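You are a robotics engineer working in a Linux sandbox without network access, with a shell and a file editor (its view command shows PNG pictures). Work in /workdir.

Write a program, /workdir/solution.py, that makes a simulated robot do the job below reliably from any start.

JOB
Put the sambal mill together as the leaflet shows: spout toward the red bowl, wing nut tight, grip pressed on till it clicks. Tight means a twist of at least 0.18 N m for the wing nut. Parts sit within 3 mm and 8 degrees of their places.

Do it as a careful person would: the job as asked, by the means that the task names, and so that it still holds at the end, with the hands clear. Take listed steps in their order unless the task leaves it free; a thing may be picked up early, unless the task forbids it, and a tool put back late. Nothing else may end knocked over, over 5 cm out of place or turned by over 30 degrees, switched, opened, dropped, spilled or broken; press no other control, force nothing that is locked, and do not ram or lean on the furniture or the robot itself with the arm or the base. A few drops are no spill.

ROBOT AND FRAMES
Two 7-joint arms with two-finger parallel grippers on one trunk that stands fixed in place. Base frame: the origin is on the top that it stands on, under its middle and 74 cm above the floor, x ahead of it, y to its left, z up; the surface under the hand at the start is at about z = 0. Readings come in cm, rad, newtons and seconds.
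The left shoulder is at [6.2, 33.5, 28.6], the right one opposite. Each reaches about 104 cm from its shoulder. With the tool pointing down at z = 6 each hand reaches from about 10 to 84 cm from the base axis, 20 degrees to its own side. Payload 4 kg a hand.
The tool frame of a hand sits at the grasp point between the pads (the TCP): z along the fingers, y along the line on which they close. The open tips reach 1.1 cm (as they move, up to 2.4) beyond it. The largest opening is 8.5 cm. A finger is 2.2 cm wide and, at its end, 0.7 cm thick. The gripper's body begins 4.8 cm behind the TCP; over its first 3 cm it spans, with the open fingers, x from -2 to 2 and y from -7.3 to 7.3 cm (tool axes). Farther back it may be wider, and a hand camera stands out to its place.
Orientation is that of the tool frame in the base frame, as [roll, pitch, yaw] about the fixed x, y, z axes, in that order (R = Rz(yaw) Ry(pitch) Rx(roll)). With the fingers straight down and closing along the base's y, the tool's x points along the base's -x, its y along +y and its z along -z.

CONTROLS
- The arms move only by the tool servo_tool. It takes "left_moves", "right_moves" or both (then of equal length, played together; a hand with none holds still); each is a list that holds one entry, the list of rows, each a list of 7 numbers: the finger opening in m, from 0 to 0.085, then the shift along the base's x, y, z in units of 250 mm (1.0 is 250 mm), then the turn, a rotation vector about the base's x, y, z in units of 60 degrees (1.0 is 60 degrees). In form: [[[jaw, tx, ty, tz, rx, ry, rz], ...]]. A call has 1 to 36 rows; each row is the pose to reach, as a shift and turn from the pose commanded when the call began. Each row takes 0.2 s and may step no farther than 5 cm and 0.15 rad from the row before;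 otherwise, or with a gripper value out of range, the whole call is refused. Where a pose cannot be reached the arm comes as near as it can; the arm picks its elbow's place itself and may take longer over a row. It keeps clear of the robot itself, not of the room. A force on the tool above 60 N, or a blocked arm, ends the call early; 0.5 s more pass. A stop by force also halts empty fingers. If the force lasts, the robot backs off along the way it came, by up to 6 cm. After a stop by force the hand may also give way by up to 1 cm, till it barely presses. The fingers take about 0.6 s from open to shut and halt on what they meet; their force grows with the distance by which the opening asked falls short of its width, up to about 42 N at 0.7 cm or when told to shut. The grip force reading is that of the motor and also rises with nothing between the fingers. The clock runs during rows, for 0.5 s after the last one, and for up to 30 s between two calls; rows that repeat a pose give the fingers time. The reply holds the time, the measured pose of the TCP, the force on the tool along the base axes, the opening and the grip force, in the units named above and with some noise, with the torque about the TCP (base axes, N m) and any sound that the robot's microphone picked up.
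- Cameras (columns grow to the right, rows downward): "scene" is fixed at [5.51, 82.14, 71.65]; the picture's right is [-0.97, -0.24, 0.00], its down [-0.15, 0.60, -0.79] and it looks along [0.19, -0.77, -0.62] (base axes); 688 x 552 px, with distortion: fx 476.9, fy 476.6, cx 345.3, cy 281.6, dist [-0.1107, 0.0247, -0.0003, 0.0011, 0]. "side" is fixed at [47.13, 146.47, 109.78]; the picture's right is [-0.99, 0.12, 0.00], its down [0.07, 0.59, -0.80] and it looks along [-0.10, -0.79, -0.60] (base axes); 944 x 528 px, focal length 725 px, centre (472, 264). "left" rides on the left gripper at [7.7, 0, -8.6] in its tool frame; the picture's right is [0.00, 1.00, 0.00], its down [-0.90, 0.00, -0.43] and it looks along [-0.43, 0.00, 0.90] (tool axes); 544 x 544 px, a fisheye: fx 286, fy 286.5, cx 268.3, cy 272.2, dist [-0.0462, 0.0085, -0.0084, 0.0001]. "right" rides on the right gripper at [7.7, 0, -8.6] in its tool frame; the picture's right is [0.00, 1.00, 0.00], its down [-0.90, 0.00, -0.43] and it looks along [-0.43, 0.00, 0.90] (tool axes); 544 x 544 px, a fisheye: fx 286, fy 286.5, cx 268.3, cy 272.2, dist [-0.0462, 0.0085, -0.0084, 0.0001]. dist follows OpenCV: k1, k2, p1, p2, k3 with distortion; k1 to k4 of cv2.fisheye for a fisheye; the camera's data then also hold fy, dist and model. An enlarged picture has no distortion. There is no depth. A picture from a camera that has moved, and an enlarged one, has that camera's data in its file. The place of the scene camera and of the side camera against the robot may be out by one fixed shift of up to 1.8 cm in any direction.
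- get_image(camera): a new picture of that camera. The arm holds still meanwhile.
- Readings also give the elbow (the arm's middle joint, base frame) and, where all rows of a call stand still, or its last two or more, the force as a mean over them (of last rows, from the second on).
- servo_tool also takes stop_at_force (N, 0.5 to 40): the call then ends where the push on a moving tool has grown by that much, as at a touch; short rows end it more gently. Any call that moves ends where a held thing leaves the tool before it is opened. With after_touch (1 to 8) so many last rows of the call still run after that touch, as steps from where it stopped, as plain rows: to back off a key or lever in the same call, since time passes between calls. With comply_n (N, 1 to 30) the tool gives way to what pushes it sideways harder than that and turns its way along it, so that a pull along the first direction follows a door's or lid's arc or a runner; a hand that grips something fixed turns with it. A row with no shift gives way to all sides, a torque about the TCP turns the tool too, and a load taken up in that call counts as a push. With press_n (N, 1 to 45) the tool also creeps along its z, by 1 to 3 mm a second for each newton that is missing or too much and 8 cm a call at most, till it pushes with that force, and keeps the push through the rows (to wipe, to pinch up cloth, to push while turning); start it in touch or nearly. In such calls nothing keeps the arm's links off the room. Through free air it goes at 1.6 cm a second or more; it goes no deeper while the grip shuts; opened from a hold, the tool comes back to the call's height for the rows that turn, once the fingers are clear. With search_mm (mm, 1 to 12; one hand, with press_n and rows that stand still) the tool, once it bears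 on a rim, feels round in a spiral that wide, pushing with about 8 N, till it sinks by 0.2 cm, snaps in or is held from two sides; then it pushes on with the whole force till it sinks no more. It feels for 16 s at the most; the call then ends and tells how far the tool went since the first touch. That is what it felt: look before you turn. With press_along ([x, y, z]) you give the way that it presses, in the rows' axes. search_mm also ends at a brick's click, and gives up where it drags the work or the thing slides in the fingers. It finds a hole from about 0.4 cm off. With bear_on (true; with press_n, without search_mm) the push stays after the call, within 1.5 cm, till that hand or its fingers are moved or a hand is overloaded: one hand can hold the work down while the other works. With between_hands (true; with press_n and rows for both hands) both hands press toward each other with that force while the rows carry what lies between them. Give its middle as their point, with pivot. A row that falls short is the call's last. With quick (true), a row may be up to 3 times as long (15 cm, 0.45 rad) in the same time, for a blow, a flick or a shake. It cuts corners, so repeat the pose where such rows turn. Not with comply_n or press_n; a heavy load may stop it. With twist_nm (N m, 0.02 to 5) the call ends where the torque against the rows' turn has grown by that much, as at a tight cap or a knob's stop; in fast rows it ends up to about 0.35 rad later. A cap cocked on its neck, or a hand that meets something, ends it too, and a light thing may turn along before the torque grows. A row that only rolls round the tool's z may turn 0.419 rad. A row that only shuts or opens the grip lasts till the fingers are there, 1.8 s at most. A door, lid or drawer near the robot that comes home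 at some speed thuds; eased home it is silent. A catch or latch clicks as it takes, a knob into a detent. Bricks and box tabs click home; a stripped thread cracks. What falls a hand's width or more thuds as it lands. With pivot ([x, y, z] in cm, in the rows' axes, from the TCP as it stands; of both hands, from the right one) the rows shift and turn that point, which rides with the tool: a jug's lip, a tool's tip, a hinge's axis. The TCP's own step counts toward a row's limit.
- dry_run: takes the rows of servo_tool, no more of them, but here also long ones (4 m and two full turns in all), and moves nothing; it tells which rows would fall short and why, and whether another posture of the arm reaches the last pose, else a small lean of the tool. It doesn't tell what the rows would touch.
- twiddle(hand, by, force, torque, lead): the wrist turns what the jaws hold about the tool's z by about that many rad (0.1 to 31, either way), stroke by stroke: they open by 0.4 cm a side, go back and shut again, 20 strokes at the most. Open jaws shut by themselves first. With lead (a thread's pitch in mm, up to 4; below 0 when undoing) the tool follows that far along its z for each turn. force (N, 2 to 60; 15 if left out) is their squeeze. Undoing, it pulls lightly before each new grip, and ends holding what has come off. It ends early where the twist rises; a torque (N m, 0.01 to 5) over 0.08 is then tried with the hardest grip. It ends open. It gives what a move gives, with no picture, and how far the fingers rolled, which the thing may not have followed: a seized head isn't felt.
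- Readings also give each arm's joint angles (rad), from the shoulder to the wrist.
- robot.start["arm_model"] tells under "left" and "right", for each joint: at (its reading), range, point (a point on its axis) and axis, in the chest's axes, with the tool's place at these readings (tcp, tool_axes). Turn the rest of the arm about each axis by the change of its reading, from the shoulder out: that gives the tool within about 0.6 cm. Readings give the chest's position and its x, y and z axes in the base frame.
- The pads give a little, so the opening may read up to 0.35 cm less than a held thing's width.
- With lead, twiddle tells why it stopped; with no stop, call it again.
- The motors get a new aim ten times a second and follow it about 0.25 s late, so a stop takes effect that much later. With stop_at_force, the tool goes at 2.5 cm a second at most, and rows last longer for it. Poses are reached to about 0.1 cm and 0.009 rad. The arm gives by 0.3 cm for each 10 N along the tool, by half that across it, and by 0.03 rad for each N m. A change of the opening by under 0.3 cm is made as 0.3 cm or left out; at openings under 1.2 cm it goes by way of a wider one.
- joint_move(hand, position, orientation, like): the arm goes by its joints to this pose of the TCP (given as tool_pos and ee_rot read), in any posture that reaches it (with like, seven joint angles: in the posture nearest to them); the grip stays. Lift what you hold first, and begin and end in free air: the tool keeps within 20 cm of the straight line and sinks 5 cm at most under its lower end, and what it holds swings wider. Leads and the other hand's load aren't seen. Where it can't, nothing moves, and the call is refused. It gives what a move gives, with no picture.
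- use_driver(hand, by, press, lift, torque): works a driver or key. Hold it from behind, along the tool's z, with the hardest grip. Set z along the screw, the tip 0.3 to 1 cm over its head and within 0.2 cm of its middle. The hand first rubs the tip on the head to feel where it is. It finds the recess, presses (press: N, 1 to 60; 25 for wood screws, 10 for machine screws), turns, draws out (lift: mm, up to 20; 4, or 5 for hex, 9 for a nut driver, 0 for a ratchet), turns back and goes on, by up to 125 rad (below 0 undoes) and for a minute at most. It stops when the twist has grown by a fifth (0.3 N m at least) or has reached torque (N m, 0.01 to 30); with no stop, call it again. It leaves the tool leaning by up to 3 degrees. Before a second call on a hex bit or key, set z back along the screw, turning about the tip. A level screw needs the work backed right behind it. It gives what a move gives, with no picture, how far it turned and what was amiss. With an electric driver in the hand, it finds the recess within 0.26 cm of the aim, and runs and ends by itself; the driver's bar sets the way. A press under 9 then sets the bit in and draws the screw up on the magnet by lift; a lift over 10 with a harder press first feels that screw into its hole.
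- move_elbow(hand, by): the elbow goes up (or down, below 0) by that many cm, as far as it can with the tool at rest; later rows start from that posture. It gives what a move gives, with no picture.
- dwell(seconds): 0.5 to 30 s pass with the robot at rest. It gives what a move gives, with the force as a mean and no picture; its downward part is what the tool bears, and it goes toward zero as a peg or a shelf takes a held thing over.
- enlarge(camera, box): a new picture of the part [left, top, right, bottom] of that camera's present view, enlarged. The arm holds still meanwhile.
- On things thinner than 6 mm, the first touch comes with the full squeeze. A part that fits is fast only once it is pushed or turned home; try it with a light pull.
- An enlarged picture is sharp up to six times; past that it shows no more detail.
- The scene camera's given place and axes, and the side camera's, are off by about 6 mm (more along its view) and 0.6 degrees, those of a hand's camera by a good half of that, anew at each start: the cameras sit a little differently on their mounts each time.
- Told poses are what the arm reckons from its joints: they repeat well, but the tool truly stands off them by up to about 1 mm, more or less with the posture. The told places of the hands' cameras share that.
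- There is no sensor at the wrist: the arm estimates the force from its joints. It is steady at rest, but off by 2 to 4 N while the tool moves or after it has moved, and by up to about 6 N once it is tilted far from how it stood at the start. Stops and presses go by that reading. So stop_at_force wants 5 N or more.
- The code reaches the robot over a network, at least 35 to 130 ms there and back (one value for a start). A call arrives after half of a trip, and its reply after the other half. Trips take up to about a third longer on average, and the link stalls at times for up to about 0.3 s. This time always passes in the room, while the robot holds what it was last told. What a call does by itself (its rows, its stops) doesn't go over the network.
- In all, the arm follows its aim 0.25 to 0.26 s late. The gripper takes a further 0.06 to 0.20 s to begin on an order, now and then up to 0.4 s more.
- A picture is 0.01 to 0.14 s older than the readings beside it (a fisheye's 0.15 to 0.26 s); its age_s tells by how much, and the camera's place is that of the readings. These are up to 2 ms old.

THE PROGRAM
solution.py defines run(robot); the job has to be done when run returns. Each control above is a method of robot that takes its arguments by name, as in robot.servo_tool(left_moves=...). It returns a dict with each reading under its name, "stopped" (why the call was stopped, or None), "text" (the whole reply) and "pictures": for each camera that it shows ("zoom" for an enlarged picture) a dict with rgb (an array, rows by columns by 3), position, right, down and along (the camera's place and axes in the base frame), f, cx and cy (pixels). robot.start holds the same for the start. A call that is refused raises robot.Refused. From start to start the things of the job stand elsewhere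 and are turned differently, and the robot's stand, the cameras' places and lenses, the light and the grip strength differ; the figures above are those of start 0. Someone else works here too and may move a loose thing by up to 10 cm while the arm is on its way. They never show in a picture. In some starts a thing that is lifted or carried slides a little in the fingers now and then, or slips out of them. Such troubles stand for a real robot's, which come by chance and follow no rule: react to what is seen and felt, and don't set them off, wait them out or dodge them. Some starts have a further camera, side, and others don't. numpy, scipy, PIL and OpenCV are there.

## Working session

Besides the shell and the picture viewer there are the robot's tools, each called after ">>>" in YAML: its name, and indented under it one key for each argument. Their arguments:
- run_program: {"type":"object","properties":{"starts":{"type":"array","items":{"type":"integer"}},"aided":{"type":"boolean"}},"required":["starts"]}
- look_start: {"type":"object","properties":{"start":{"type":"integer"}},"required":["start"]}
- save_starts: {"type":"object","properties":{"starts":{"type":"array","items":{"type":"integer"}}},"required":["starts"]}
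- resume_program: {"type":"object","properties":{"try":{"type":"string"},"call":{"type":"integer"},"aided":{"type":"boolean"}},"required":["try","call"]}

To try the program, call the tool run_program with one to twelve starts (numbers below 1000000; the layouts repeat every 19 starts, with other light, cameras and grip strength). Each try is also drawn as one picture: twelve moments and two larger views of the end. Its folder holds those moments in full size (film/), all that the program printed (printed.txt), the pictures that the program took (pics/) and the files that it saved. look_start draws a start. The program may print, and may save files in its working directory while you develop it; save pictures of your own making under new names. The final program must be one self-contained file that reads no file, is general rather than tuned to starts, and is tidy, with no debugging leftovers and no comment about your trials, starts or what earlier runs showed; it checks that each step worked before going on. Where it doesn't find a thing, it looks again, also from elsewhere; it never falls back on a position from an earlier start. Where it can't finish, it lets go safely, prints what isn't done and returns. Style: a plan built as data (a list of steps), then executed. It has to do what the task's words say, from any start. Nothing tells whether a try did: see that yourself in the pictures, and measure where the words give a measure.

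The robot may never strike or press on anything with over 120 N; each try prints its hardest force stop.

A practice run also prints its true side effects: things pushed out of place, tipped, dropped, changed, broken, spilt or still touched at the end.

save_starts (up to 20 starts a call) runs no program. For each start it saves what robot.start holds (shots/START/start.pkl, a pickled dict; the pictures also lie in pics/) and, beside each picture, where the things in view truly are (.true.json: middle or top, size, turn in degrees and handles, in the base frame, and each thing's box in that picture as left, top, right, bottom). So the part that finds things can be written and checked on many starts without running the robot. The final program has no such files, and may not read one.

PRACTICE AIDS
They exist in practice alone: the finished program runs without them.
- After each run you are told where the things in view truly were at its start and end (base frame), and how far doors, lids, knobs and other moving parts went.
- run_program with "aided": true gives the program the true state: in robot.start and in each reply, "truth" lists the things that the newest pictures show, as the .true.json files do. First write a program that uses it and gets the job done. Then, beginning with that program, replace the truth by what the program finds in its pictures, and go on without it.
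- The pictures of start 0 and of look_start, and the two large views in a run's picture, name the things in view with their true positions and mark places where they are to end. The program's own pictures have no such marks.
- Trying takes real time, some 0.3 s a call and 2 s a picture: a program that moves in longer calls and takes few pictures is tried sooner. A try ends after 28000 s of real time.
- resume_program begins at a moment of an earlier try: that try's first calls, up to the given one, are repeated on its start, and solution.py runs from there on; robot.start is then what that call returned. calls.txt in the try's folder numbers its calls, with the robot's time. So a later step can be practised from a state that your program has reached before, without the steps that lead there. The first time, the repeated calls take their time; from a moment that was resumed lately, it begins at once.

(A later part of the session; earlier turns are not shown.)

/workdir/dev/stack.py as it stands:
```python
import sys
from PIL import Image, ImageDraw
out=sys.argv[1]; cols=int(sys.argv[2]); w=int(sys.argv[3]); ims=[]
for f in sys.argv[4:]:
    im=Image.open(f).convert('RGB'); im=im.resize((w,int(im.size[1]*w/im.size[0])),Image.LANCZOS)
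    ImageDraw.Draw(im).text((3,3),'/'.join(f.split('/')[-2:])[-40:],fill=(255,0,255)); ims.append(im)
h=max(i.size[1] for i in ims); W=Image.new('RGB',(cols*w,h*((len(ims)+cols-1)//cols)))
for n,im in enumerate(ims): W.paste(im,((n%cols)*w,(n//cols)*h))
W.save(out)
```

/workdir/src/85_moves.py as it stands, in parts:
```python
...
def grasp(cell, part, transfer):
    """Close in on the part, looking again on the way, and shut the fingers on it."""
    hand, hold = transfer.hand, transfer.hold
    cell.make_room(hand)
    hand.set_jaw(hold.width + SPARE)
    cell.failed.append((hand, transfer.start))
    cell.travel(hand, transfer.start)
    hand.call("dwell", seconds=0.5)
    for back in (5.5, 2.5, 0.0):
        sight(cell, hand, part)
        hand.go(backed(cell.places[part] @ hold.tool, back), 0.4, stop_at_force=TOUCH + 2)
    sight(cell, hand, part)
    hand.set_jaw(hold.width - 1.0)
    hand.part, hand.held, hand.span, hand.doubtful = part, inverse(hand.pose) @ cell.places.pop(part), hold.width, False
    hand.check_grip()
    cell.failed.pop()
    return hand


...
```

View /tmp/a.png

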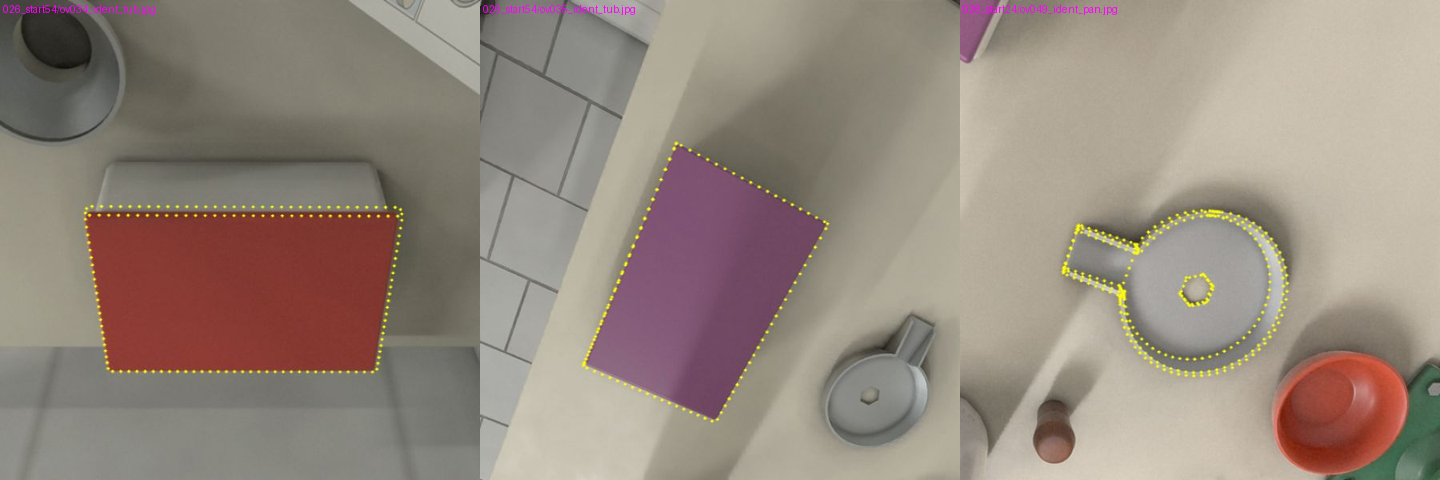

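```bash
cd /workdir; awk '/== wing nut started/{f=1} f' runs/026_start28/log.txt | grep -v "dwell" | cut -c1-175 | sed -e 's/stop_at_force/saf/' | awk 'NR>=12' | grep -v "fit sight" | head -150
```

```text
[448 1048s] l servo  [17.88 54.46  2.85]  F [-0.6  0.7  0.9] Mz -0.04 w 1.72 
[449 1049s] l servo  [17.88 54.48  4.82] z=1.97 F [ 0.2  0.7 -1.2] Mz -0.12 w 1.72 
[450 1051s] l servo  [17.89 54.5  11.81] z=8.96 F [ 0.2  2.2 -0.8] Mz -0.13 w 1.72 
[451 1054s] l joint  [26.58 56.2   8.06] z=5.21 F [-0.2  1.3  1.7] Mz -0.09 w 0.72 stopped (left hand): the held thing left the tool; the commanded pose is now the measured on
  TROUBLE the left arm was stopped: stopped (left hand): the held thing left the tool; the commanded pose is now the measured one
[452 1055s] l servo  [26.55 56.2   8.06]  F [0.  1.2 1.7] Mz -0.11 w 2.64 
[453 1057s] l servo  [29.36 56.83 16.72]  F [ 0.6  0.7 -1.5] Mz -0.1 w 2.64 
== wing nut started on the thread cpu 259
[454 1058s] r joint  [ 38.05 -33.01  42.55]  F [-0.6 -0.1  0. ] Mz -0.01 w 3.68 
[455 1062s] l joint  [14.92 75.61 31.92]  F [ 0.3 -1.2 -1.1] Mz -0.11 w 2.64 
[458 1064s] r joint  [ 38.05 -33.01  42.55]  F [-0.7 -0.1  0.1] Mz -0.01 w 3.68 
[459 1074s] l joint  [29.84 53.98 29.8 ]  F [ 1.3 -0.3 -0.5] Mz -0.22 w 2.64 
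[462 1078s] r joint  [ 38.05 -33.    42.55]  F [-0.6 -0.2  0.1] Mz 0.0 w 3.68 
[463 1088s] l joint  [16.46 60.91 17.64]  F [ 1.6  0.1 -1.2] Mz -0.11 w 2.64 
 IDENT wing nut [30. 53.] 58 | wing30 wing73 wing61 wing49 wing34 | wing nut [29.55 53.79  0.72] tilt 90 ([30.1, 53.2, 0.9], 90) 4s
[466 1094s] r joint  [ 38.05 -33.01  42.55]  F [-0.6 -0.1  0. ] Mz -0.03 w 3.68 
[467 1095s] l servo  [16.46 60.92 17.63]  F [ 1.6  0.1 -1.2] Mz -0.14 w 2.96 
[468 1106s] l joint  [33.04 55.94 11.75]  F [ 0.4  0.9 -0.5] Mz -0.06 w 2.92 
[471 1110s] l servo {'saf': 9.0} [31.92 55.25  8.4 ]  F [0.5 2.  0.3] Mz 0.03 w 2.92 
[473 1112s] l servo {'saf': 9.0} [31.13 54.61  5.65]  F [1.3 1.5 0.7] Mz 0.02 w 2.92 
[475 1114s] l servo {'saf': 9.0} [30.51 54.05  3.24]  F [0.  1.4 0.7] Mz -0.07 w 2.92 
[477 1116s] l servo  [30.5  54.05  3.33]  F [0.6 2.1 0.3] Mz -0.08 w 1.4 
[478 1117s] l servo  [30.56 54.09  5.31] z=2.70 F [ 0.3  2.5 -0.3] Mz -0.12 w 1.4 
[479 1118s] l servo  [30.56 54.07 12.3 ] z=9.68 F [-0.6  0.9 -1.9] Mz -0.07 w 1.4 
  REFUSED the left arm refused: it found no way there; nothing moved
  REFUSED the left arm refused: it found no way there; nothing moved
[480 1128s] l joint  [28.96 50.08 28.27] z=26.98 F [-1.2  2.  -0.9] Mz 0.02 w 1.4 
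[481 1136s] l joint  [37.11 53.    8.09] z=5.83 F [-1.1 -3.1 -0.9] Mz 0.4 w 1.4 
[482 1138s] l servo {'saf': 7.0} [37.07 52.97  5.65] z=3.38 F [-2.4 -2.9 -0.9] Mz 0.47 w 1.4 
[483 1142s] l servo {'saf': 7.0} [37.05 52.97  3.  ] z=0.73 F [ 0.  -3.   0.1] Mz 0.33 w 1.4 
  TRUTH moved wing nut [39.0, 51.6, 1.6] -> [39.7, 51.6, 0.9] 60.0
[484 1143s] l servo  [37.05 52.96  2.99]  F [ 0.  -2.9  0.5] Mz 0.33 w 2.16 
[485 1145s] l servo  [30.96 56.55  8.52]  F [-0.4 -1.7 -0.6] Mz 0.1 w 2.16 
[486 1146s] r joint  [ 38.05 -33.01  42.55]  F [-0.5 -0.3  0.1] Mz -0.01 w 3.68 
[487 1150s] l joint  [19.14 63.47 31.97]  F [ 0.  -2.1 -1.9] Mz -0.03 w 2.16 
[491 1153s] r joint  [ 38.05 -33.01  42.55]  F [-0.5 -0.3  0.2] Mz -0.03 w 3.68 
[492 1155s] l joint  [25.3  59.52 17.64]  F [0.  0.2 0.1] Mz -0.04 w 2.16 
 IDENT wing nut [39. 52.] 26 | wing45 wing83 wing42 wing35 wing69 wing38 | wing nut [38.68 52.1   0.9 ] tilt 90 ([39.7, 51.6, 0.9], 90) 4s
[495 1161s] r joint  [ 38.05 -33.01  42.55]  F [-0.5 -0.3  0.1] Mz -0.02 w 3.68 
[496 1163s] l servo  [25.32 59.47 17.66]  F [ 0.8 -0.3 -1.2] Mz -0.09 w 2.84 
[497 1174s] l joint  [41.03 54.92 12.07]  F [-0.5  0.2  0.4] Mz -0.05 w 2.84 
[500 1178s] l servo {'saf': 9.0} [40.61 53.93  8.71]  F [ 0.9  0.3 -0.3] Mz -0.14 w 2.84 
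[502 1180s] l servo {'saf': 9.0} [40.18 53.15  5.94]  F [1.  1.1 1.2] Mz -0.06 w 2.84 
[504 1182s] l servo {'saf': 9.0} [39.76 52.52  3.49]  F [-0.8  2.9  0.2] Mz 0.1 w 2.84 
[506 1184s] l servo  [39.75 52.55  3.52]  F [-0.8  2.9  0.5] Mz 0.09 w 1.4 
[507 1185s] l servo  [39.8  52.62  5.51] z=2.89 F [ 0.2  0.4 -1.8] Mz -0.17 w 1.4 
[508 1186s] l servo  [39.78 52.61 12.53] z=9.91 F [-0.3  1.4 -2.4] Mz -0.07 w 1.4 
  REFUSED the left arm refused: it found no way there; nothing moved
[509 1196s] l joint  [35.09 66.39 23.8 ] z=21.14 F [ 0.4  1.2 -1.2] Mz -0.06 w 1.4 
[510 1203s] l joint  [44.21 51.55  9.7 ] z=7.00 F [ 0.6 -0.5 -0.4] Mz -0.11 w 1.4 
[511 1206s] l joint  [41.11 52.94  8.06] z=5.83 F [-0.5 -1.1 -0.9] Mz 0.15 w 1.4 
[512 1208s] l servo {'saf': 7.0} [41.11 53.04  5.63] z=3.40 F [-1.8 -1.1 -1.3] Mz 0.34 w 1.4 
[513 1212s] l servo {'saf': 7.0} [41.14 53.02  2.98] z=0.74 F [-0.8 -1.5 -2.9] Mz 0.21 w 1.4 
[514 1213s] l servo  [41.14 53.02  2.97]  F [-0.9 -1.6 -2.6] Mz 0.23 w 2.24 
  TRUTH moved wing nut [43.0, 51.9, 1.3] -> [42.3, 52.3, 1.0] 54.0
[515 1215s] l servo  [34.96 56.6   8.48]  F [ 0.4 -1.   0.3] Mz 0.06 w 2.24 
[516 1216s] r joint  [ 38.05 -33.01  42.55]  F [-0.6 -0.4  0. ] Mz -0.03 w 3.68 
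[517 1220s] l joint  [23.2  63.45 31.94]  F [-0.4  0.3 -0.2] Mz -0.21 w 2.24 
[521 1223s] r joint  [ 38.05 -33.01  42.55]  F [-0.5 -0.3  0.1] Mz -0.02 w 3.68 
[522 1225s] l joint  [28.34 60.12 17.83]  F [ 0.9 -0.4  0.6] Mz -0.02 w 2.24 
 IDENT wing nut [42. 52.] 55 | wing82 wing36 wing34 wing59 | wing nut err 0.11,0 2s
[525 1228s] r joint  [ 38.05 -33.01  42.55]  F [-0.6 -0.4  0.1] Mz -0.02 w 3.68 
[526 1230s] l servo  [28.36 60.11 17.82]  F [ 0.8 -0.2  0.5] Mz -0.01 w 3.36 
[527 1241s] l joint  [42.14 52.22 11.73]  F [-0.9  1.7 -0.4] Mz -0.01 w 3.36 
[530 1244s] l servo {'saf': 9.0} [42.21 52.21  8.2 ]  F [1.2 0.3 2.6] Mz -0.02 w 3.36 
[532 1247s] l servo {'saf': 9.0} [42.16 52.22  5.23]  F [1.3 1.1 1.3] Mz -0.02 w 3.36 
[534 1249s] l servo {'saf': 9.0} [42.2  52.31  2.72]  F [1.2 2.  0.7] Mz -0.05 w 3.36 
[536 1250s] l servo  [42.2  52.3   2.73]  F [1.1 1.7 0.8] Mz -0.05 w 1.84 
[537 1252s] l servo  [42.19 52.34  4.77] z=2.04 F [ 1.7  0.6 -0.3] Mz -0.18 w 1.84 
[538 1253s] l servo  [42.19 52.3  11.83] z=9.10 F [-0.2 -0.1 -1. ] Mz -0.16 w 1.84 
[539 1263s] l joint  [28.73 25.53 24.67] z=21.94 F [0.1 0.2 1.1] Mz -0.03 w 0.72 stopped (left hand): the held thing left the tool; the commanded pose is now the measured one 
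  TROUBLE the left arm was stopped: stopped (left hand): the held thing left the tool; the commanded pose is now the measured one
  TRUTH moved wing nut [36.7, 27.4, 1.6] -> [37.1, 27.3, 0.9] -165.0
[540 1264s] l servo  [28.74 25.51 24.75]  F [-0.4  0.9  0.6] Mz 0.01 w 2.6 
== wing nut started on the thread cpu 277
[541 1266s] r joint  [ 38.05 -33.01  42.55]  F [-0.6 -0.6  0.2] Mz -0.02 w 3.68 
[542 1270s] l joint  [39.98  6.09 31.88]  F [1.3 1.2 1.6] Mz 0.0 w 2.6 
[546 1277s] r joint  [ 38.05 -33.01  42.55]  F [-0.5 -0.6  0.3] Mz -0.02 w 3.68 
[547 1280s] l joint  [33.62 11.05 17.55]  F [0.2 0.7 1.5] Mz 0.02 w 2.6 
 IDENT wing nut [36. 27.] 67 | wing30 wing43 wing58 wing35 wing58 | wing nut [36.75 28.39  0.69] tilt 86 ([37.1, 27.3, 0.9], 87) 13s
[550 1296s] l joint  [34.98 46.5  42.62]  F [1.6 0.9 1.4] Mz -0.07 w 2.6 
[551 1297s] r servo  [ 38.05 -33.01  42.54]  F [-0.5 -0.7  0.2] Mz -0.02 w 2.88 
[552 1302s] r joint  [32.25 27.48 11.55]  F [-0.3 -1.5  2. ] Mz 0.1 w 2.88 
[555 1305s] r servo {'saf': 9.0} [33.75 27.44  8.34]  F [-0.9 -1.2  2.2] Mz 0.23 w 2.88 
[557 1308s] r servo {'saf': 9.0} [34.92 27.5   5.57]  F [ 0.7 -3.8  2.9] Mz 0.18 w 2.88 
[559 1310s] r servo {'saf': 9.0} [35.89 27.58  3.27]  F [ 0.5 -2.   3.2] Mz 0.27 w 2.88 
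[561 1311s] r servo  [35.89 27.57  3.29]  F [ 1.1 -1.6  3.4] Mz 0.09 w 1.4 
[562 1313s] r servo  [35.86 27.55  5.35] z=2.75 F [ 1.6 -2.5  1.9] Mz -0.05 w 1.4 
[563 1314s] r servo  [35.87 27.5  12.33] z=9.73 F [ 1.  -2.9  2.1] Mz 0.15 w 1.4 
[564 1321s] r joint  [32.85  9.72 23.05] z=20.81 F [-0.9  0.9  0.4] Mz -0.05 w 1.4 
[565 1324s] r joint  [28.06  2.08  8.13] z=5.90 F [-0.2  0.8  1.1] Mz 0.01 w 1.4 
[566 1325s] r servo {'saf': 7.0} [28.05  2.09  5.57] z=3.34 F [0.4 0.9 1. ] Mz 0.01 w 1.4 
[567 1330s] r servo {'saf': 7.0} [28.05  2.08  2.94] z=0.71 F [0.8 0.5 1.1] Mz 0.1 w 1.4 
  TRUTH moved wing nut [26.8, 4.1, 1.5] -> [26.2, 5.3, 0.9] 42.0
[568 1331s] r servo  [28.05  2.08  2.94]  F [0.8 0.5 1.4] Mz 0.11 w 2.16 
[569 1332s] r servo  [31.58 -4.18  8.42]  F [-0.6  0.5  0.6] Mz -0.31 w 2.16 
[570 1339s] r joint  [ 38.01 -33.02  42.6 ]  F [-0.5 -0.7  1.7] Mz -0.22 w 2.16 
[571 1345s] l joint  [ 7.75 -7.62 31.91]  F [ 1.7  0.5 -0.3] Mz -0.02 w 2.6 
[575 1352s] l joint  [17.21 -3.34 20.57]  F [ 0.4 -0.3  0.8] Mz -0.01 w 2.6 
 IDENT wing nut [26.  5.] 39 | wing35 wing47 wing38 wing38 | 8s
[578 1364s] l joint  [33.86 13.03 29.71]  F [-1.1  2.4  2. ] Mz 0.06 w 2.6 
 IDENT wing nut [33. 13.] 55 | wing20 wing29 wing30 | 5s
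 IDENT wing nut [33. 21.] 84 | wing19 wing33 wing31 | 5s
[582 1380s] l joint  [ 6.9  -7.61 31.94]  F [0.8 1.4 1.2] Mz -0.13 w 2.6 
[585 1384s] l joint  [18.7  -6.26 31.97]  F [-0.5 -0.1 -0.6] Mz 0.09 w 2.6 
[588 1386s] l joint  [24.1  -5.45 32.55]  F [-0.4  0.8  0.8] Mz -0.02 w 2.6 
 IDENT wing nut [35. 14.] 14 | wing16 wing21 wing25 | 4s
 IDENT wing nut [5. 8.] 40 | wing42 wing75 wing74 | 4s
[592 1401s] l joint  [35.07 46.55 42.57]  F [1.2 1.1 1. ] Mz -0.17 w 2.6 
[593 1409s] r joint  [48.78 -4.89 37.33]  F [ 0.1 -2.2  1.3] Mz -0.11 w 2.16 
 IDENT wing nut [62. -5.] 31 | wing17 wing20 wing17 | 1s
[596 1420s] r joint  [ 38.01 -32.98  42.56]  F [-0.8 -2.5  1.7] Mz -0.01 w 2.16 
[597 1424s] l joint  [13.96 18.83 44.06]  F [ 2.3  1.3 -0.1] Mz 0.0 w 2.6 
[598 1428s] l joint  [-3.92 18.86 24.97]  F [ 0.7 -0.1  1.1] Mz -0.02 w 2.6 
 IDENT wing nut [10. 27.] 62 | wing18 wing20 wing22 | 4s
[601 1434s] r joint  [ 38.   -32.98  42.55]  F [-0.6 -2.5  1.8] Mz 0.02 w 2.16 
[602 1441s] l joint  [ 5.12  8.47 28.29]  F [ 0.6  1.  -0.3] Mz -0.06 w 2.6 
 IDENT wing nut [10.  0.] 16 | wing41 wing22 wing34 | 1s
[605 1444s] r joint  [ 38.   -32.98  42.55]  F [-0.6 -2.5  1.9] Mz 0.03 w 2.16 
[606 1452s] l joint  [35.14  6.08 31.95]  F [ 0.   0.9 -1. ] Mz -0.09 w 2.6 
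[609 1455s] r joint  [ 38.   -32.98  42.55]  F [-0.7 -2.5  1.9] Mz 0.03 w 2.16 
[610 1460s] l joint  [26.67 47.01 43.03]  F [ 1.6 -1.2  0.9] Mz -0.1 w 2.6 
[611 1464s] l joint  [-0.09 46.47 37.31]  F [0.3 1.1 0.5] Mz -0.06 w 2.6 
[614 1469s] r joint  [ 38.   -32.98  42.55]  F [-0.7 -2.5  1.9] Mz 0.02 w 2.16 
[615 1472s] l joint  [ 2.19 44.01 17.77]  F [ 0.6 -0.9  0.3] Mz 0.08 w 2.6 
 IDENT wing nut [12. 40.] 96 | wing43 wing39 wing26 wing42 | 6s
[618 1477s] r joint  [ 38.   -32.98  42.55]  F [-0.6 -2.5  1.9] Mz 0.03 w 2.16 
[619 1483s] l joint  [26.72 38.66 28.73]  F [0.7 0.8 0.6] Mz -0.07 w 2.6 
[620 1488s] l joint  [ 5.5  17.62 37.33]  F [ 2.4 -1.8  1.1] Mz -0.11 w 2.6 
 IDENT wing nut [-1.  6.] 14 | wing33 wing60 wing51 | 1s
[623 1491s] r joint  [ 38.   -32.98  42.55]  F [-0.6 -2.6  1.8] Mz 0.03 w 2.16 
[624 1497s] l joint  [27.92 47.87 29.83]  F [1.5 1.6 1.7] Mz 0.04 w 2.6 
 IDENT wing nut [27. 48.] 295 | wing7 wing2 wing2 | 2s
[627 1507s] l joint  [35.01 46.52 42.56]  F [ 0.7 -0.3 -0.6] Mz -0.16 w 2.6 
[628 1514s] r joint  [ 35.3  -24.19  38.99]  F [ 0.2 -0.1  1. ] Mz -0.1 w 2.16 
[631 1523s] r joint  [ 37.99 -32.98  42.58]  F [-1.8 -1.5  1. ] Mz 0.09 w 2.16 
[632 1529s] l joint  [-2.11  9.32 39.71]  F [ 1.9  1.6 -0.1] Mz 0.03 w 2.6 
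 IDENT wing nut [-2.  9.] 17 | wing11 wing16 wing16 | 1s
 IDENT wing nut [-11.   9.] 70 | wing9 wing10 wing10 | 1s
[636 1534s] r joint  [ 37.99 -32.98  42.59]  F [-1.7 -1.5  1.2] Mz 0.09 w 2.16 
[637 1540s] l joint  [23.89 37.93 39.74]  F [-0.6 -2.2  0.5] Mz -0.02 w 2.6 
[640 1547s] r joint  [ 37.99 -32.98  42.59]  F [-1.5 -1.5  1.1] Mz 0.09 w 2.16 
[641 1553s] l joint  [10.06 48.15 17.57]  F [ 0.5 -0.4  1.3] Mz -0.16 w 2.6 
 IDENT wing nut [24. 38.] 17 | wing35 wing50 wing50 wing30 wing31 | wing nut [23.32 35.34  0.47] tilt 85 ([26.2, 5.3, 0.9], 90) 12s
  TROUBLE neither hand can get at the wing nut
== wing nut started on the thread cpu 356
  TROUBLE neither hand can get at the wing nut
== wing nut started on the thread cpu 357
  TROUBLE neither hand can get at the wing nut
== wing nut started on the thread cpu 358
```

```bash
cd /workdir; show(){ grep -v "dwell" | sed -e 's/stop_at_force/saf/; s/Mz [-0-9.]* //; s/stopped.*left the tool.*/LEFT/' | cut -c1-150; }; sed -n 150,270p runs/026_start54/log.txt | show | grep -v "joint"; echo; awk '/== nylon washer/{f=1} /== wing nut st/{f=0} f' runs/026_start53/log.txt | show | grep -v "joint.*F \[[^]]*\] w [0-9.]* $" | head -42
```

```text
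[194 427s] l servo  [23.98 -3.03 15.41]  F [3.5 0.  1.9] w 3.67 
    fit sight brass spacer [-0.21  0.08 -0.08] [0. 0. 0.] sup 0.96
[199 435s] l servo {'saf': 9.0} [ 20.54 -19.36   8.05]  F [1.3 1.2 2.2] w 3.67 
    fit sight brass spacer [-0.04 -0.04 -0.04] [0. 0. 0.] sup 0.98
[201 437s] l servo {'saf': 9.0} [ 18.66 -18.96   5.68]  F [2.7 0.3 1.5] w 3.67 
    fit sight brass spacer [-0.   -0.02 -0.04] [0. 0. 0.] sup 0.98
[203 439s] l servo {'saf': 9.0} [ 17.1  -18.67   3.72]  F [ 2.6 -0.3  1.9] w 3.67 
    fit sight brass spacer [ 0.02  0.05 -0.09] [0. 0. 0.] sup 0.96
[205 441s] l servo  [ 17.12 -18.68   3.73]  F [ 2.5 -0.1  2.2] w 2.13 
[206 442s] l servo  [ 17.12 -18.67   5.7 ] z=3.57 F [1.9 0.  3.8] w 2.13 
[207 443s] l servo  [ 17.12 -18.66  11.38] z=9.25 F [2.6 0.4 1.2] w 1.2 LEFT
  TROUBLE the brass spacer is not properly in the fingers
[208 445s] l servo  [ 17.1  -18.65  11.37]  F [1.8 1.4 1.3] w 3.0 
[209 446s] l servo  [ 22.63 -19.79  18.44]  F [2.4 1.4 1.9] w 3.0 
== brass spacer in the lower burr cpu 105
 IDENT peg board [ 17. -21.] 204 | peg62 peg64 brass48 brass51 nylon84 | nylon washer err 0.20,0 peg board err 0.21,0 5s
 IDENT brass spacer [ 21. -15.] 20 | brass62 brass59 brass38 brass35 | brass spacer [ 20.95 -14.46   0.67] tilt 24 ([20.7, -14.4, 0.8], 149) 3s
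[231 501s] l servo  [35.   46.54 42.59]  F [ 2.3  1.6 -0.2] w 3.67 
    fit sight brass spacer [-0.12  0.16 -0.16] [ 0.  -0.   1.4] sup 0.97
[236 510s] l servo {'saf': 9.0} [ 20.96 -15.5    8.79]  F [0.7 1.1 2.4] w 3.67 
    fit sight brass spacer [-0.02  0.02 -0.21] [-0.   0.   1.7] sup 0.95
[238 513s] l servo {'saf': 9.0} [ 20.92 -15.23   5.84]  F [ 0.1 -0.1  2.1] w 3.67 
    fit sight brass spacer [ 0.02 -0.07 -0.17] [-0.  -0.   1.4] sup 0.94
[240 515s] l servo {'saf': 9.0} [ 20.93 -15.06   3.36]  F [ 2.9 -0.1  1.5] w 3.67 
    fit sight brass spacer [ 0.   -0.   -0.12] [-0.  0. -1.] sup 0.93
[242 517s] l servo  [ 20.93 -15.03   3.41]  F [ 2.9 -0.9  1.6] w 2.07 
[243 518s] l servo  [ 20.93 -15.08   5.39] z=2.65 F [1.5 1.4 1.5] w 2.07 
[244 520s] l servo  [ 20.88 -15.07  12.41] z=9.67 F [1.8 0.8 1.6] w 2.07 
[247 528s] l servo {'saf': 7.0} [  3.56 -16.04   5.23] z=2.44 F [2.7 1.2 1.5] w 2.07 
[248 532s] l servo {'saf': 7.0} [  3.53 -16.04   2.96] z=0.17 F [2.5 1.2 7.6] w 2.07 
[249 534s] l servo  [  3.52 -16.03   2.96]  F [1.9 0.3 2.4] w 2.97 
[250 536s] l servo  [  6.3  -16.01  11.26]  F [2.4 1.2 1.8] w 2.97 
[252 540s] l servo  [  6.27 -15.99  11.24]  F [2.6 1.3 2.2] w 3.64 
    fit sight brass spacer [ 0.05  0.05 -0.09] [0. 0. 0.] sup 0.99
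[256 545s] l servo {'saf': 9.0} [  7.37 -17.06   6.91]  F [1.8 0.7 1.4] w 3.64 
    fit sight brass spacer [ 0.02  0.   -0.11] [0. 0. 0.] sup 1.00
[258 548s] l servo {'saf': 9.0} [  5.56 -16.65   4.55]  F [2.9 0.  3. ] w 3.64 
    fit sight brass spacer [-0.02 -0.01 -0.06] [0. 0. 0.] sup 1.00
[260 550s] l servo {'saf': 9.0} [  4.03 -16.22   2.62]  F [1.6 1.1 0.6] w 3.64 
    fit sight brass spacer [ 0.03 -0.01 -0.09] [0. 0. 0.] sup 1.00
[262 551s] l servo  [  4.03 -16.23   2.68]  F [1.7 1.2 1.8] w 2.13 
[263 552s] l servo  [  4.02 -16.18   4.68] z=2.00 F [2.5 1.1 2.1] w 2.13 
[264 554s] l servo  [  3.96 -16.15  11.19] z=8.51 F [2.4 1.8 4.3] w 1.15 LEFT
  TROUBLE the brass spacer is not properly in the fingers
[265 555s] l servo  [  3.98 -16.18  11.23]  F [2.1 1.2 3.5] w 2.97 
[266 557s] l servo  [  9.46 -17.57  18.19]  F [3.7 2.  1.9] w 2.97 
== brass spacer in the lower burr cpu 121
 IDENT peg board [ 16. -20.] 228 | peg92 peg77 brass43 brass44 nylon94 | nylon washer err 0.18,0 peg board err 0.21,0 5s
 IDENT brass spacer [  3. -16.] 36 | brass93 brass40 brass92 | brass spacer [  2.94 -15.75   0.  ] tilt 0 ([2.8, -15.9, 0.3], 180) 1s
[288 602s] r servo  [-13.03 -15.72  17.11]  F [-1.4 -2.4 -0.9] w 3.64 
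    fit sight brass spacer [ 0.04 -0.03 -0.03] [0. 0. 0.] sup 0.98
[292 607s] r servo {'saf': 9.0} [ -1.46 -15.77   6.92]  F [-1.7 -2.4  0.2] w 3.64 
    fit sight brass spacer [-0.06  0.01 -0.03] [0. 0. 0.] sup 0.99
[294 609s] r servo {'saf': 9.0} [  0.42 -15.73   4.56]  F [-1.8 -0.7 -0.1] w 3.64 
    fit sight brass spacer [ 0.09 -0.02  0.01] [0. 0. 0.] sup 0.99
[296 611s] r servo {'saf': 9.0} [  2.01 -15.76   2.64]  F [-0.2 -1.5  2.1] w 3.64 
    fit sight brass spacer [-0.04 -0.01  0.03] [0. 0. 0.] sup 0.99
[298 612s] r servo  [  2.01 -15.76   2.67]  F [ 0.1 -1.3  2.7] w 2.13 
[299 614s] r servo  [  1.98 -15.77   4.64] z=1.97 F [-0.2 -1.3  1. ] w 2.13 
[300 614s] r servo  [  1.98 -15.77   5.09] z=2.42 F [-1.2 -0.8  0.3] w 1.12 LEFT
  TROUBLE the brass spacer is not properly in the fingers
[301 615s] r servo  [  1.99 -15.77   5.09]  F [-1.2 -0.7  0.3] w 2.91 
[302 617s] r servo  [ -3.69 -15.81  12.18]  F [-0.3 -1.8 -0.6] w 2.91 
== brass spacer in the lower burr cpu 132
 IDENT peg board [ 16. -19.] 163 | peg96 peg69 brass43 brass34 nylon92 | nylon washer err 0.40,0 peg board err 0.47,0 5s
 IDENT brass spacer [  2. -16.] 34 | brass94 brass34 brass93 | brass spacer [  2.9  -16.31   0.  ] tilt 0 ([2.7, -16.4, 0.3], 180) 1s
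[323 652s] r servo  [ 8.97 -5.74 20.  ]  F [-1.1 -0.9 -1. ] w 3.64 
    fit sight brass spacer [-0.08  0.05  0.  ] [0. 0. 0.] sup 0.98
[329 668s] r servo {'saf': 9.0} [ -1.48 -15.12   6.94]  F [-0.5 -0.9  1.9] w 3.64 
    fit sight brass spacer [-0.01 -0.05 -0.02] [0. 0. 0.] sup 0.99
[331 670s] r servo {'saf': 9.0} [  0.34 -15.66   4.59]  F [ 0.1 -2.3  2.5] w 3.64 
    fit sight brass spacer [-0.03 -0.01 -0.03] [0. 0. 0.] sup 1.00
[333 672s] r servo {'saf': 9.0} [  1.88 -16.08   2.66]  F [-1.2 -1.9  1.5] w 3.64 

== nylon washer on the crank cpu 136
[297 631s] l servo  [38.74  2.   27.77]  F [0.7 0.8 0.7] w 4.44 
    fit sight nylon washer [ 0.   -0.04 -0.09] [0. 0. 0.] sup 0.97
[302 641s] l servo {'saf': 9.0} [  8.64 -18.11   9.63]  F [1.4 2.1 0.3] w 4.44 
    fit sight nylon washer [-0.02  0.02 -0.06] [0. 0. 0.] sup 0.98
[304 644s] l servo {'saf': 9.0} [  8.64 -18.08   6.59]  F [0.3 0.8 1.5] w 4.44 
    fit sight nylon washer [ 0.03 -0.03 -0.08] [0. 0. 0.] sup 0.98
[306 646s] l servo {'saf': 9.0} [  8.65 -18.14   4.13]  F [0.5 0.7 0.8] w 4.44 
    fit sight nylon washer [-0.04 -0.03 -0.02] [0. 0. 0.] sup 0.96
[308 647s] l servo  [  8.65 -18.16   4.16]  F [0.6 0.5 1.8] w 3.0 
[309 649s] l servo  [  8.67 -18.09   6.15] z=3.59 F [ 0.3  0.9 -0.3] w 3.0 
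[310 650s] l servo  [  8.69 -18.16  13.16] z=10.60 F [1.3 0.4 0.1] w 3.0 
[311 652s] l joint  [ 13.97 -14.78  17.35] z=14.79 F [0.6 0.  0.3] w 1.95 LEFT
  TROUBLE the left arm was LEFT
[312 654s] l servo  [ 13.89 -14.81  17.33]  F [0.9 0.  0.4] w 3.75 
== nylon washer on the crank cpu 137
 IDENT peg board [ 10. -16.] 266 | peg91 peg87 nylon48 nylon80 | peg board err 0.13,0 nylon washer err 0.81,0 BAD 5s
[326 698s] l servo  [35.01 46.56 42.61]  F [0.9 1.  0. ] w 4.44 
    fit sight nylon washer [ 0.18  0.28 -0.11] [0. 0. 0.] sup 0.64
[331 712s] l servo {'saf': 9.0} [ 14.96 -15.13   8.69]  F [0.8 1.8 0.6] w 4.44 
    fit sight nylon washer [-0.03 -0.   -0.15] [0. 0. 0.] sup 0.66
[333 715s] l servo {'saf': 9.0} [ 15.   -15.07   5.71]  F [-0.6 -0.3  0.8] w 4.44 
    fit sight nylon washer [-0.    0.04 -0.22] [0. 0. 0.] sup 0.67
[335 717s] l servo {'saf': 9.0} [ 14.94 -15.09   3.24]  F [0.3 1.4 0. ] w 4.44 
    fit sight nylon washer [-0.04  0.07 -0.17] [0. 0. 0.] sup 0.60
[337 718s] l servo  [ 14.94 -15.1    3.29]  F [0.8 1.5 0.8] w 1.95 
  TROUBLE the nylon washer is not properly in the fingers
[338 720s] l servo  [ 14.95 -15.09   3.18]  F [0.4 0.9 0.4] w 3.75 
[339 721s] l servo  [ 14.92 -14.99  12.21]  F [1.6 0.6 0.7] w 3.75 
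== nylon washer on the crank cpu 149
 IDENT peg board [ 10. -16.] 260 | peg67 peg74 nylon52 nylon34 | peg board err 0.10,0 7s
 IDENT nylon washer [ 16. -16.] 46 | nylon94 nylon37 nylon93 | nylon washer err 0.18,0 2s
[362 790s] l servo  [35.05 46.51 42.58]  F [ 1.7 -0.1  0.8] w 4.44 
    fit sight nylon washer [-0.03 -0.02 -0.09] [0. 0. 0.] sup 0.98
[367 801s] l servo {'saf': 9.0} [ 14.99 -15.22   8.04]  F [-0.5 -0.2  2.4] w 4.44 
    fit sight nylon washer [ 0.01 -0.   -0.05] [0. 0. 0.] sup 0.98
[369 803s] l servo {'saf': 9.0} [ 15.   -15.26   4.96]  F [0.1 1.2 0.7] w 4.44 
    fit sight nylon washer [-0.01  0.03 -0.06] [0. 0. 0.] sup 0.97
[371 806s] l servo {'saf': 9.0} [ 15.01 -15.21   2.48]  F [1.3 0.4 0.5] w 4.44 
    fit sight nylon washer [-0.01  0.   -0.04] [0. 0. 0.] sup 0.96
[373 807s] l servo  [ 15.02 -15.22   2.53]  F [1.2 0.3 0.7] w 3.0 
[374 809s] l servo  [ 14.95 -15.22   4.58] z=2.05 F [ 0.8  0.6 -1.8] w 3.0 
```

```bash
cd /workdir; ls runs/026_start28/ | grep -E "ov5[4-9].*nut|ov64"; python dev/stack.py /tmp/a.png 1 1000 runs/026_start28/ov549_ident_nut.jpg runs/026_start28/ov577_ident_nut.jpg runs/026_start28/ov643_ident_nut.jpg
```

```text
ov549_ident_nut.jpg
ov577_ident_nut.jpg
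ov580_ident_nut.jpg
ov581_ident_nut.jpg
ov590_ident_nut.jpg
ov591_ident_nut.jpg
ov595_ident_nut.jpg
ov643_ident_nut.jpg
```

View /tmp/a.png

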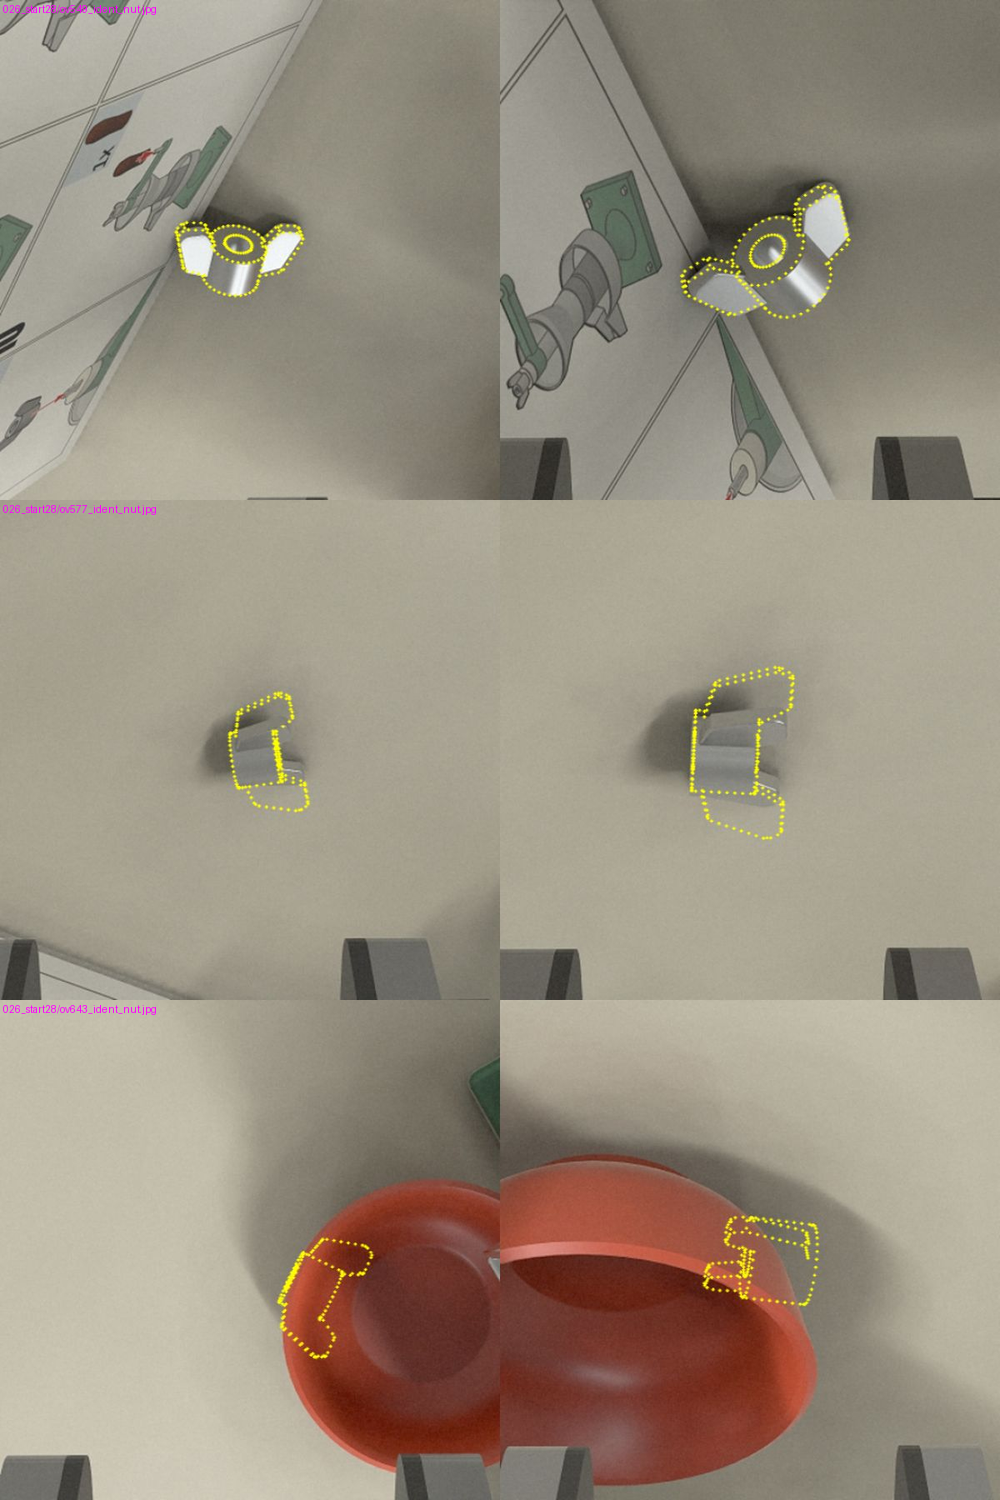

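```bash
cd /workdir; grep -n -E "^57[3-8] " runs/026_start28/calls.txt; ls runs/026_start28/pics | grep -E "zoom.png" | wc -l; python - <<'E'
import cv2,numpy as np
im=cv2.imread('/workdir/runs/026_start28/ov577_ident_nut.jpg')
a=im[200:400,210:410]; b=im[170:430,760:1020]
out=np.hstack([cv2.resize(a,(600,600),interpolation=cv2.INTER_CUBIC),cv2.resize(b,(600,600),interpolation=cv2.INTER_CUBIC)]).astype(float)
cv2.imwrite('/tmp/a.png',np.clip((out-150)*2.2+140,0,255))
E
grep -o '"name": "wing nut"[^}]*}' runs/026_start28/pics/*.json 2>/dev/null | tail -1; ls runs/026_start28/pics | tail -3
```

```text
573:573 1345.8 s get_image
574:574 1346.5 s enlarge
575:575 1352.3 s joint_move
576:576 1353.4 s dwell
577:577 1353.5 s enlarge
578:578 1363.5 s joint_move
178
701_zoom.png
705_zoom.json
705_zoom.png[ WARN:0@0.093] global loadsave.cpp:1063 imwrite_ Unsupported depth image for selected encoder is fallbacked to CV_8U.
```

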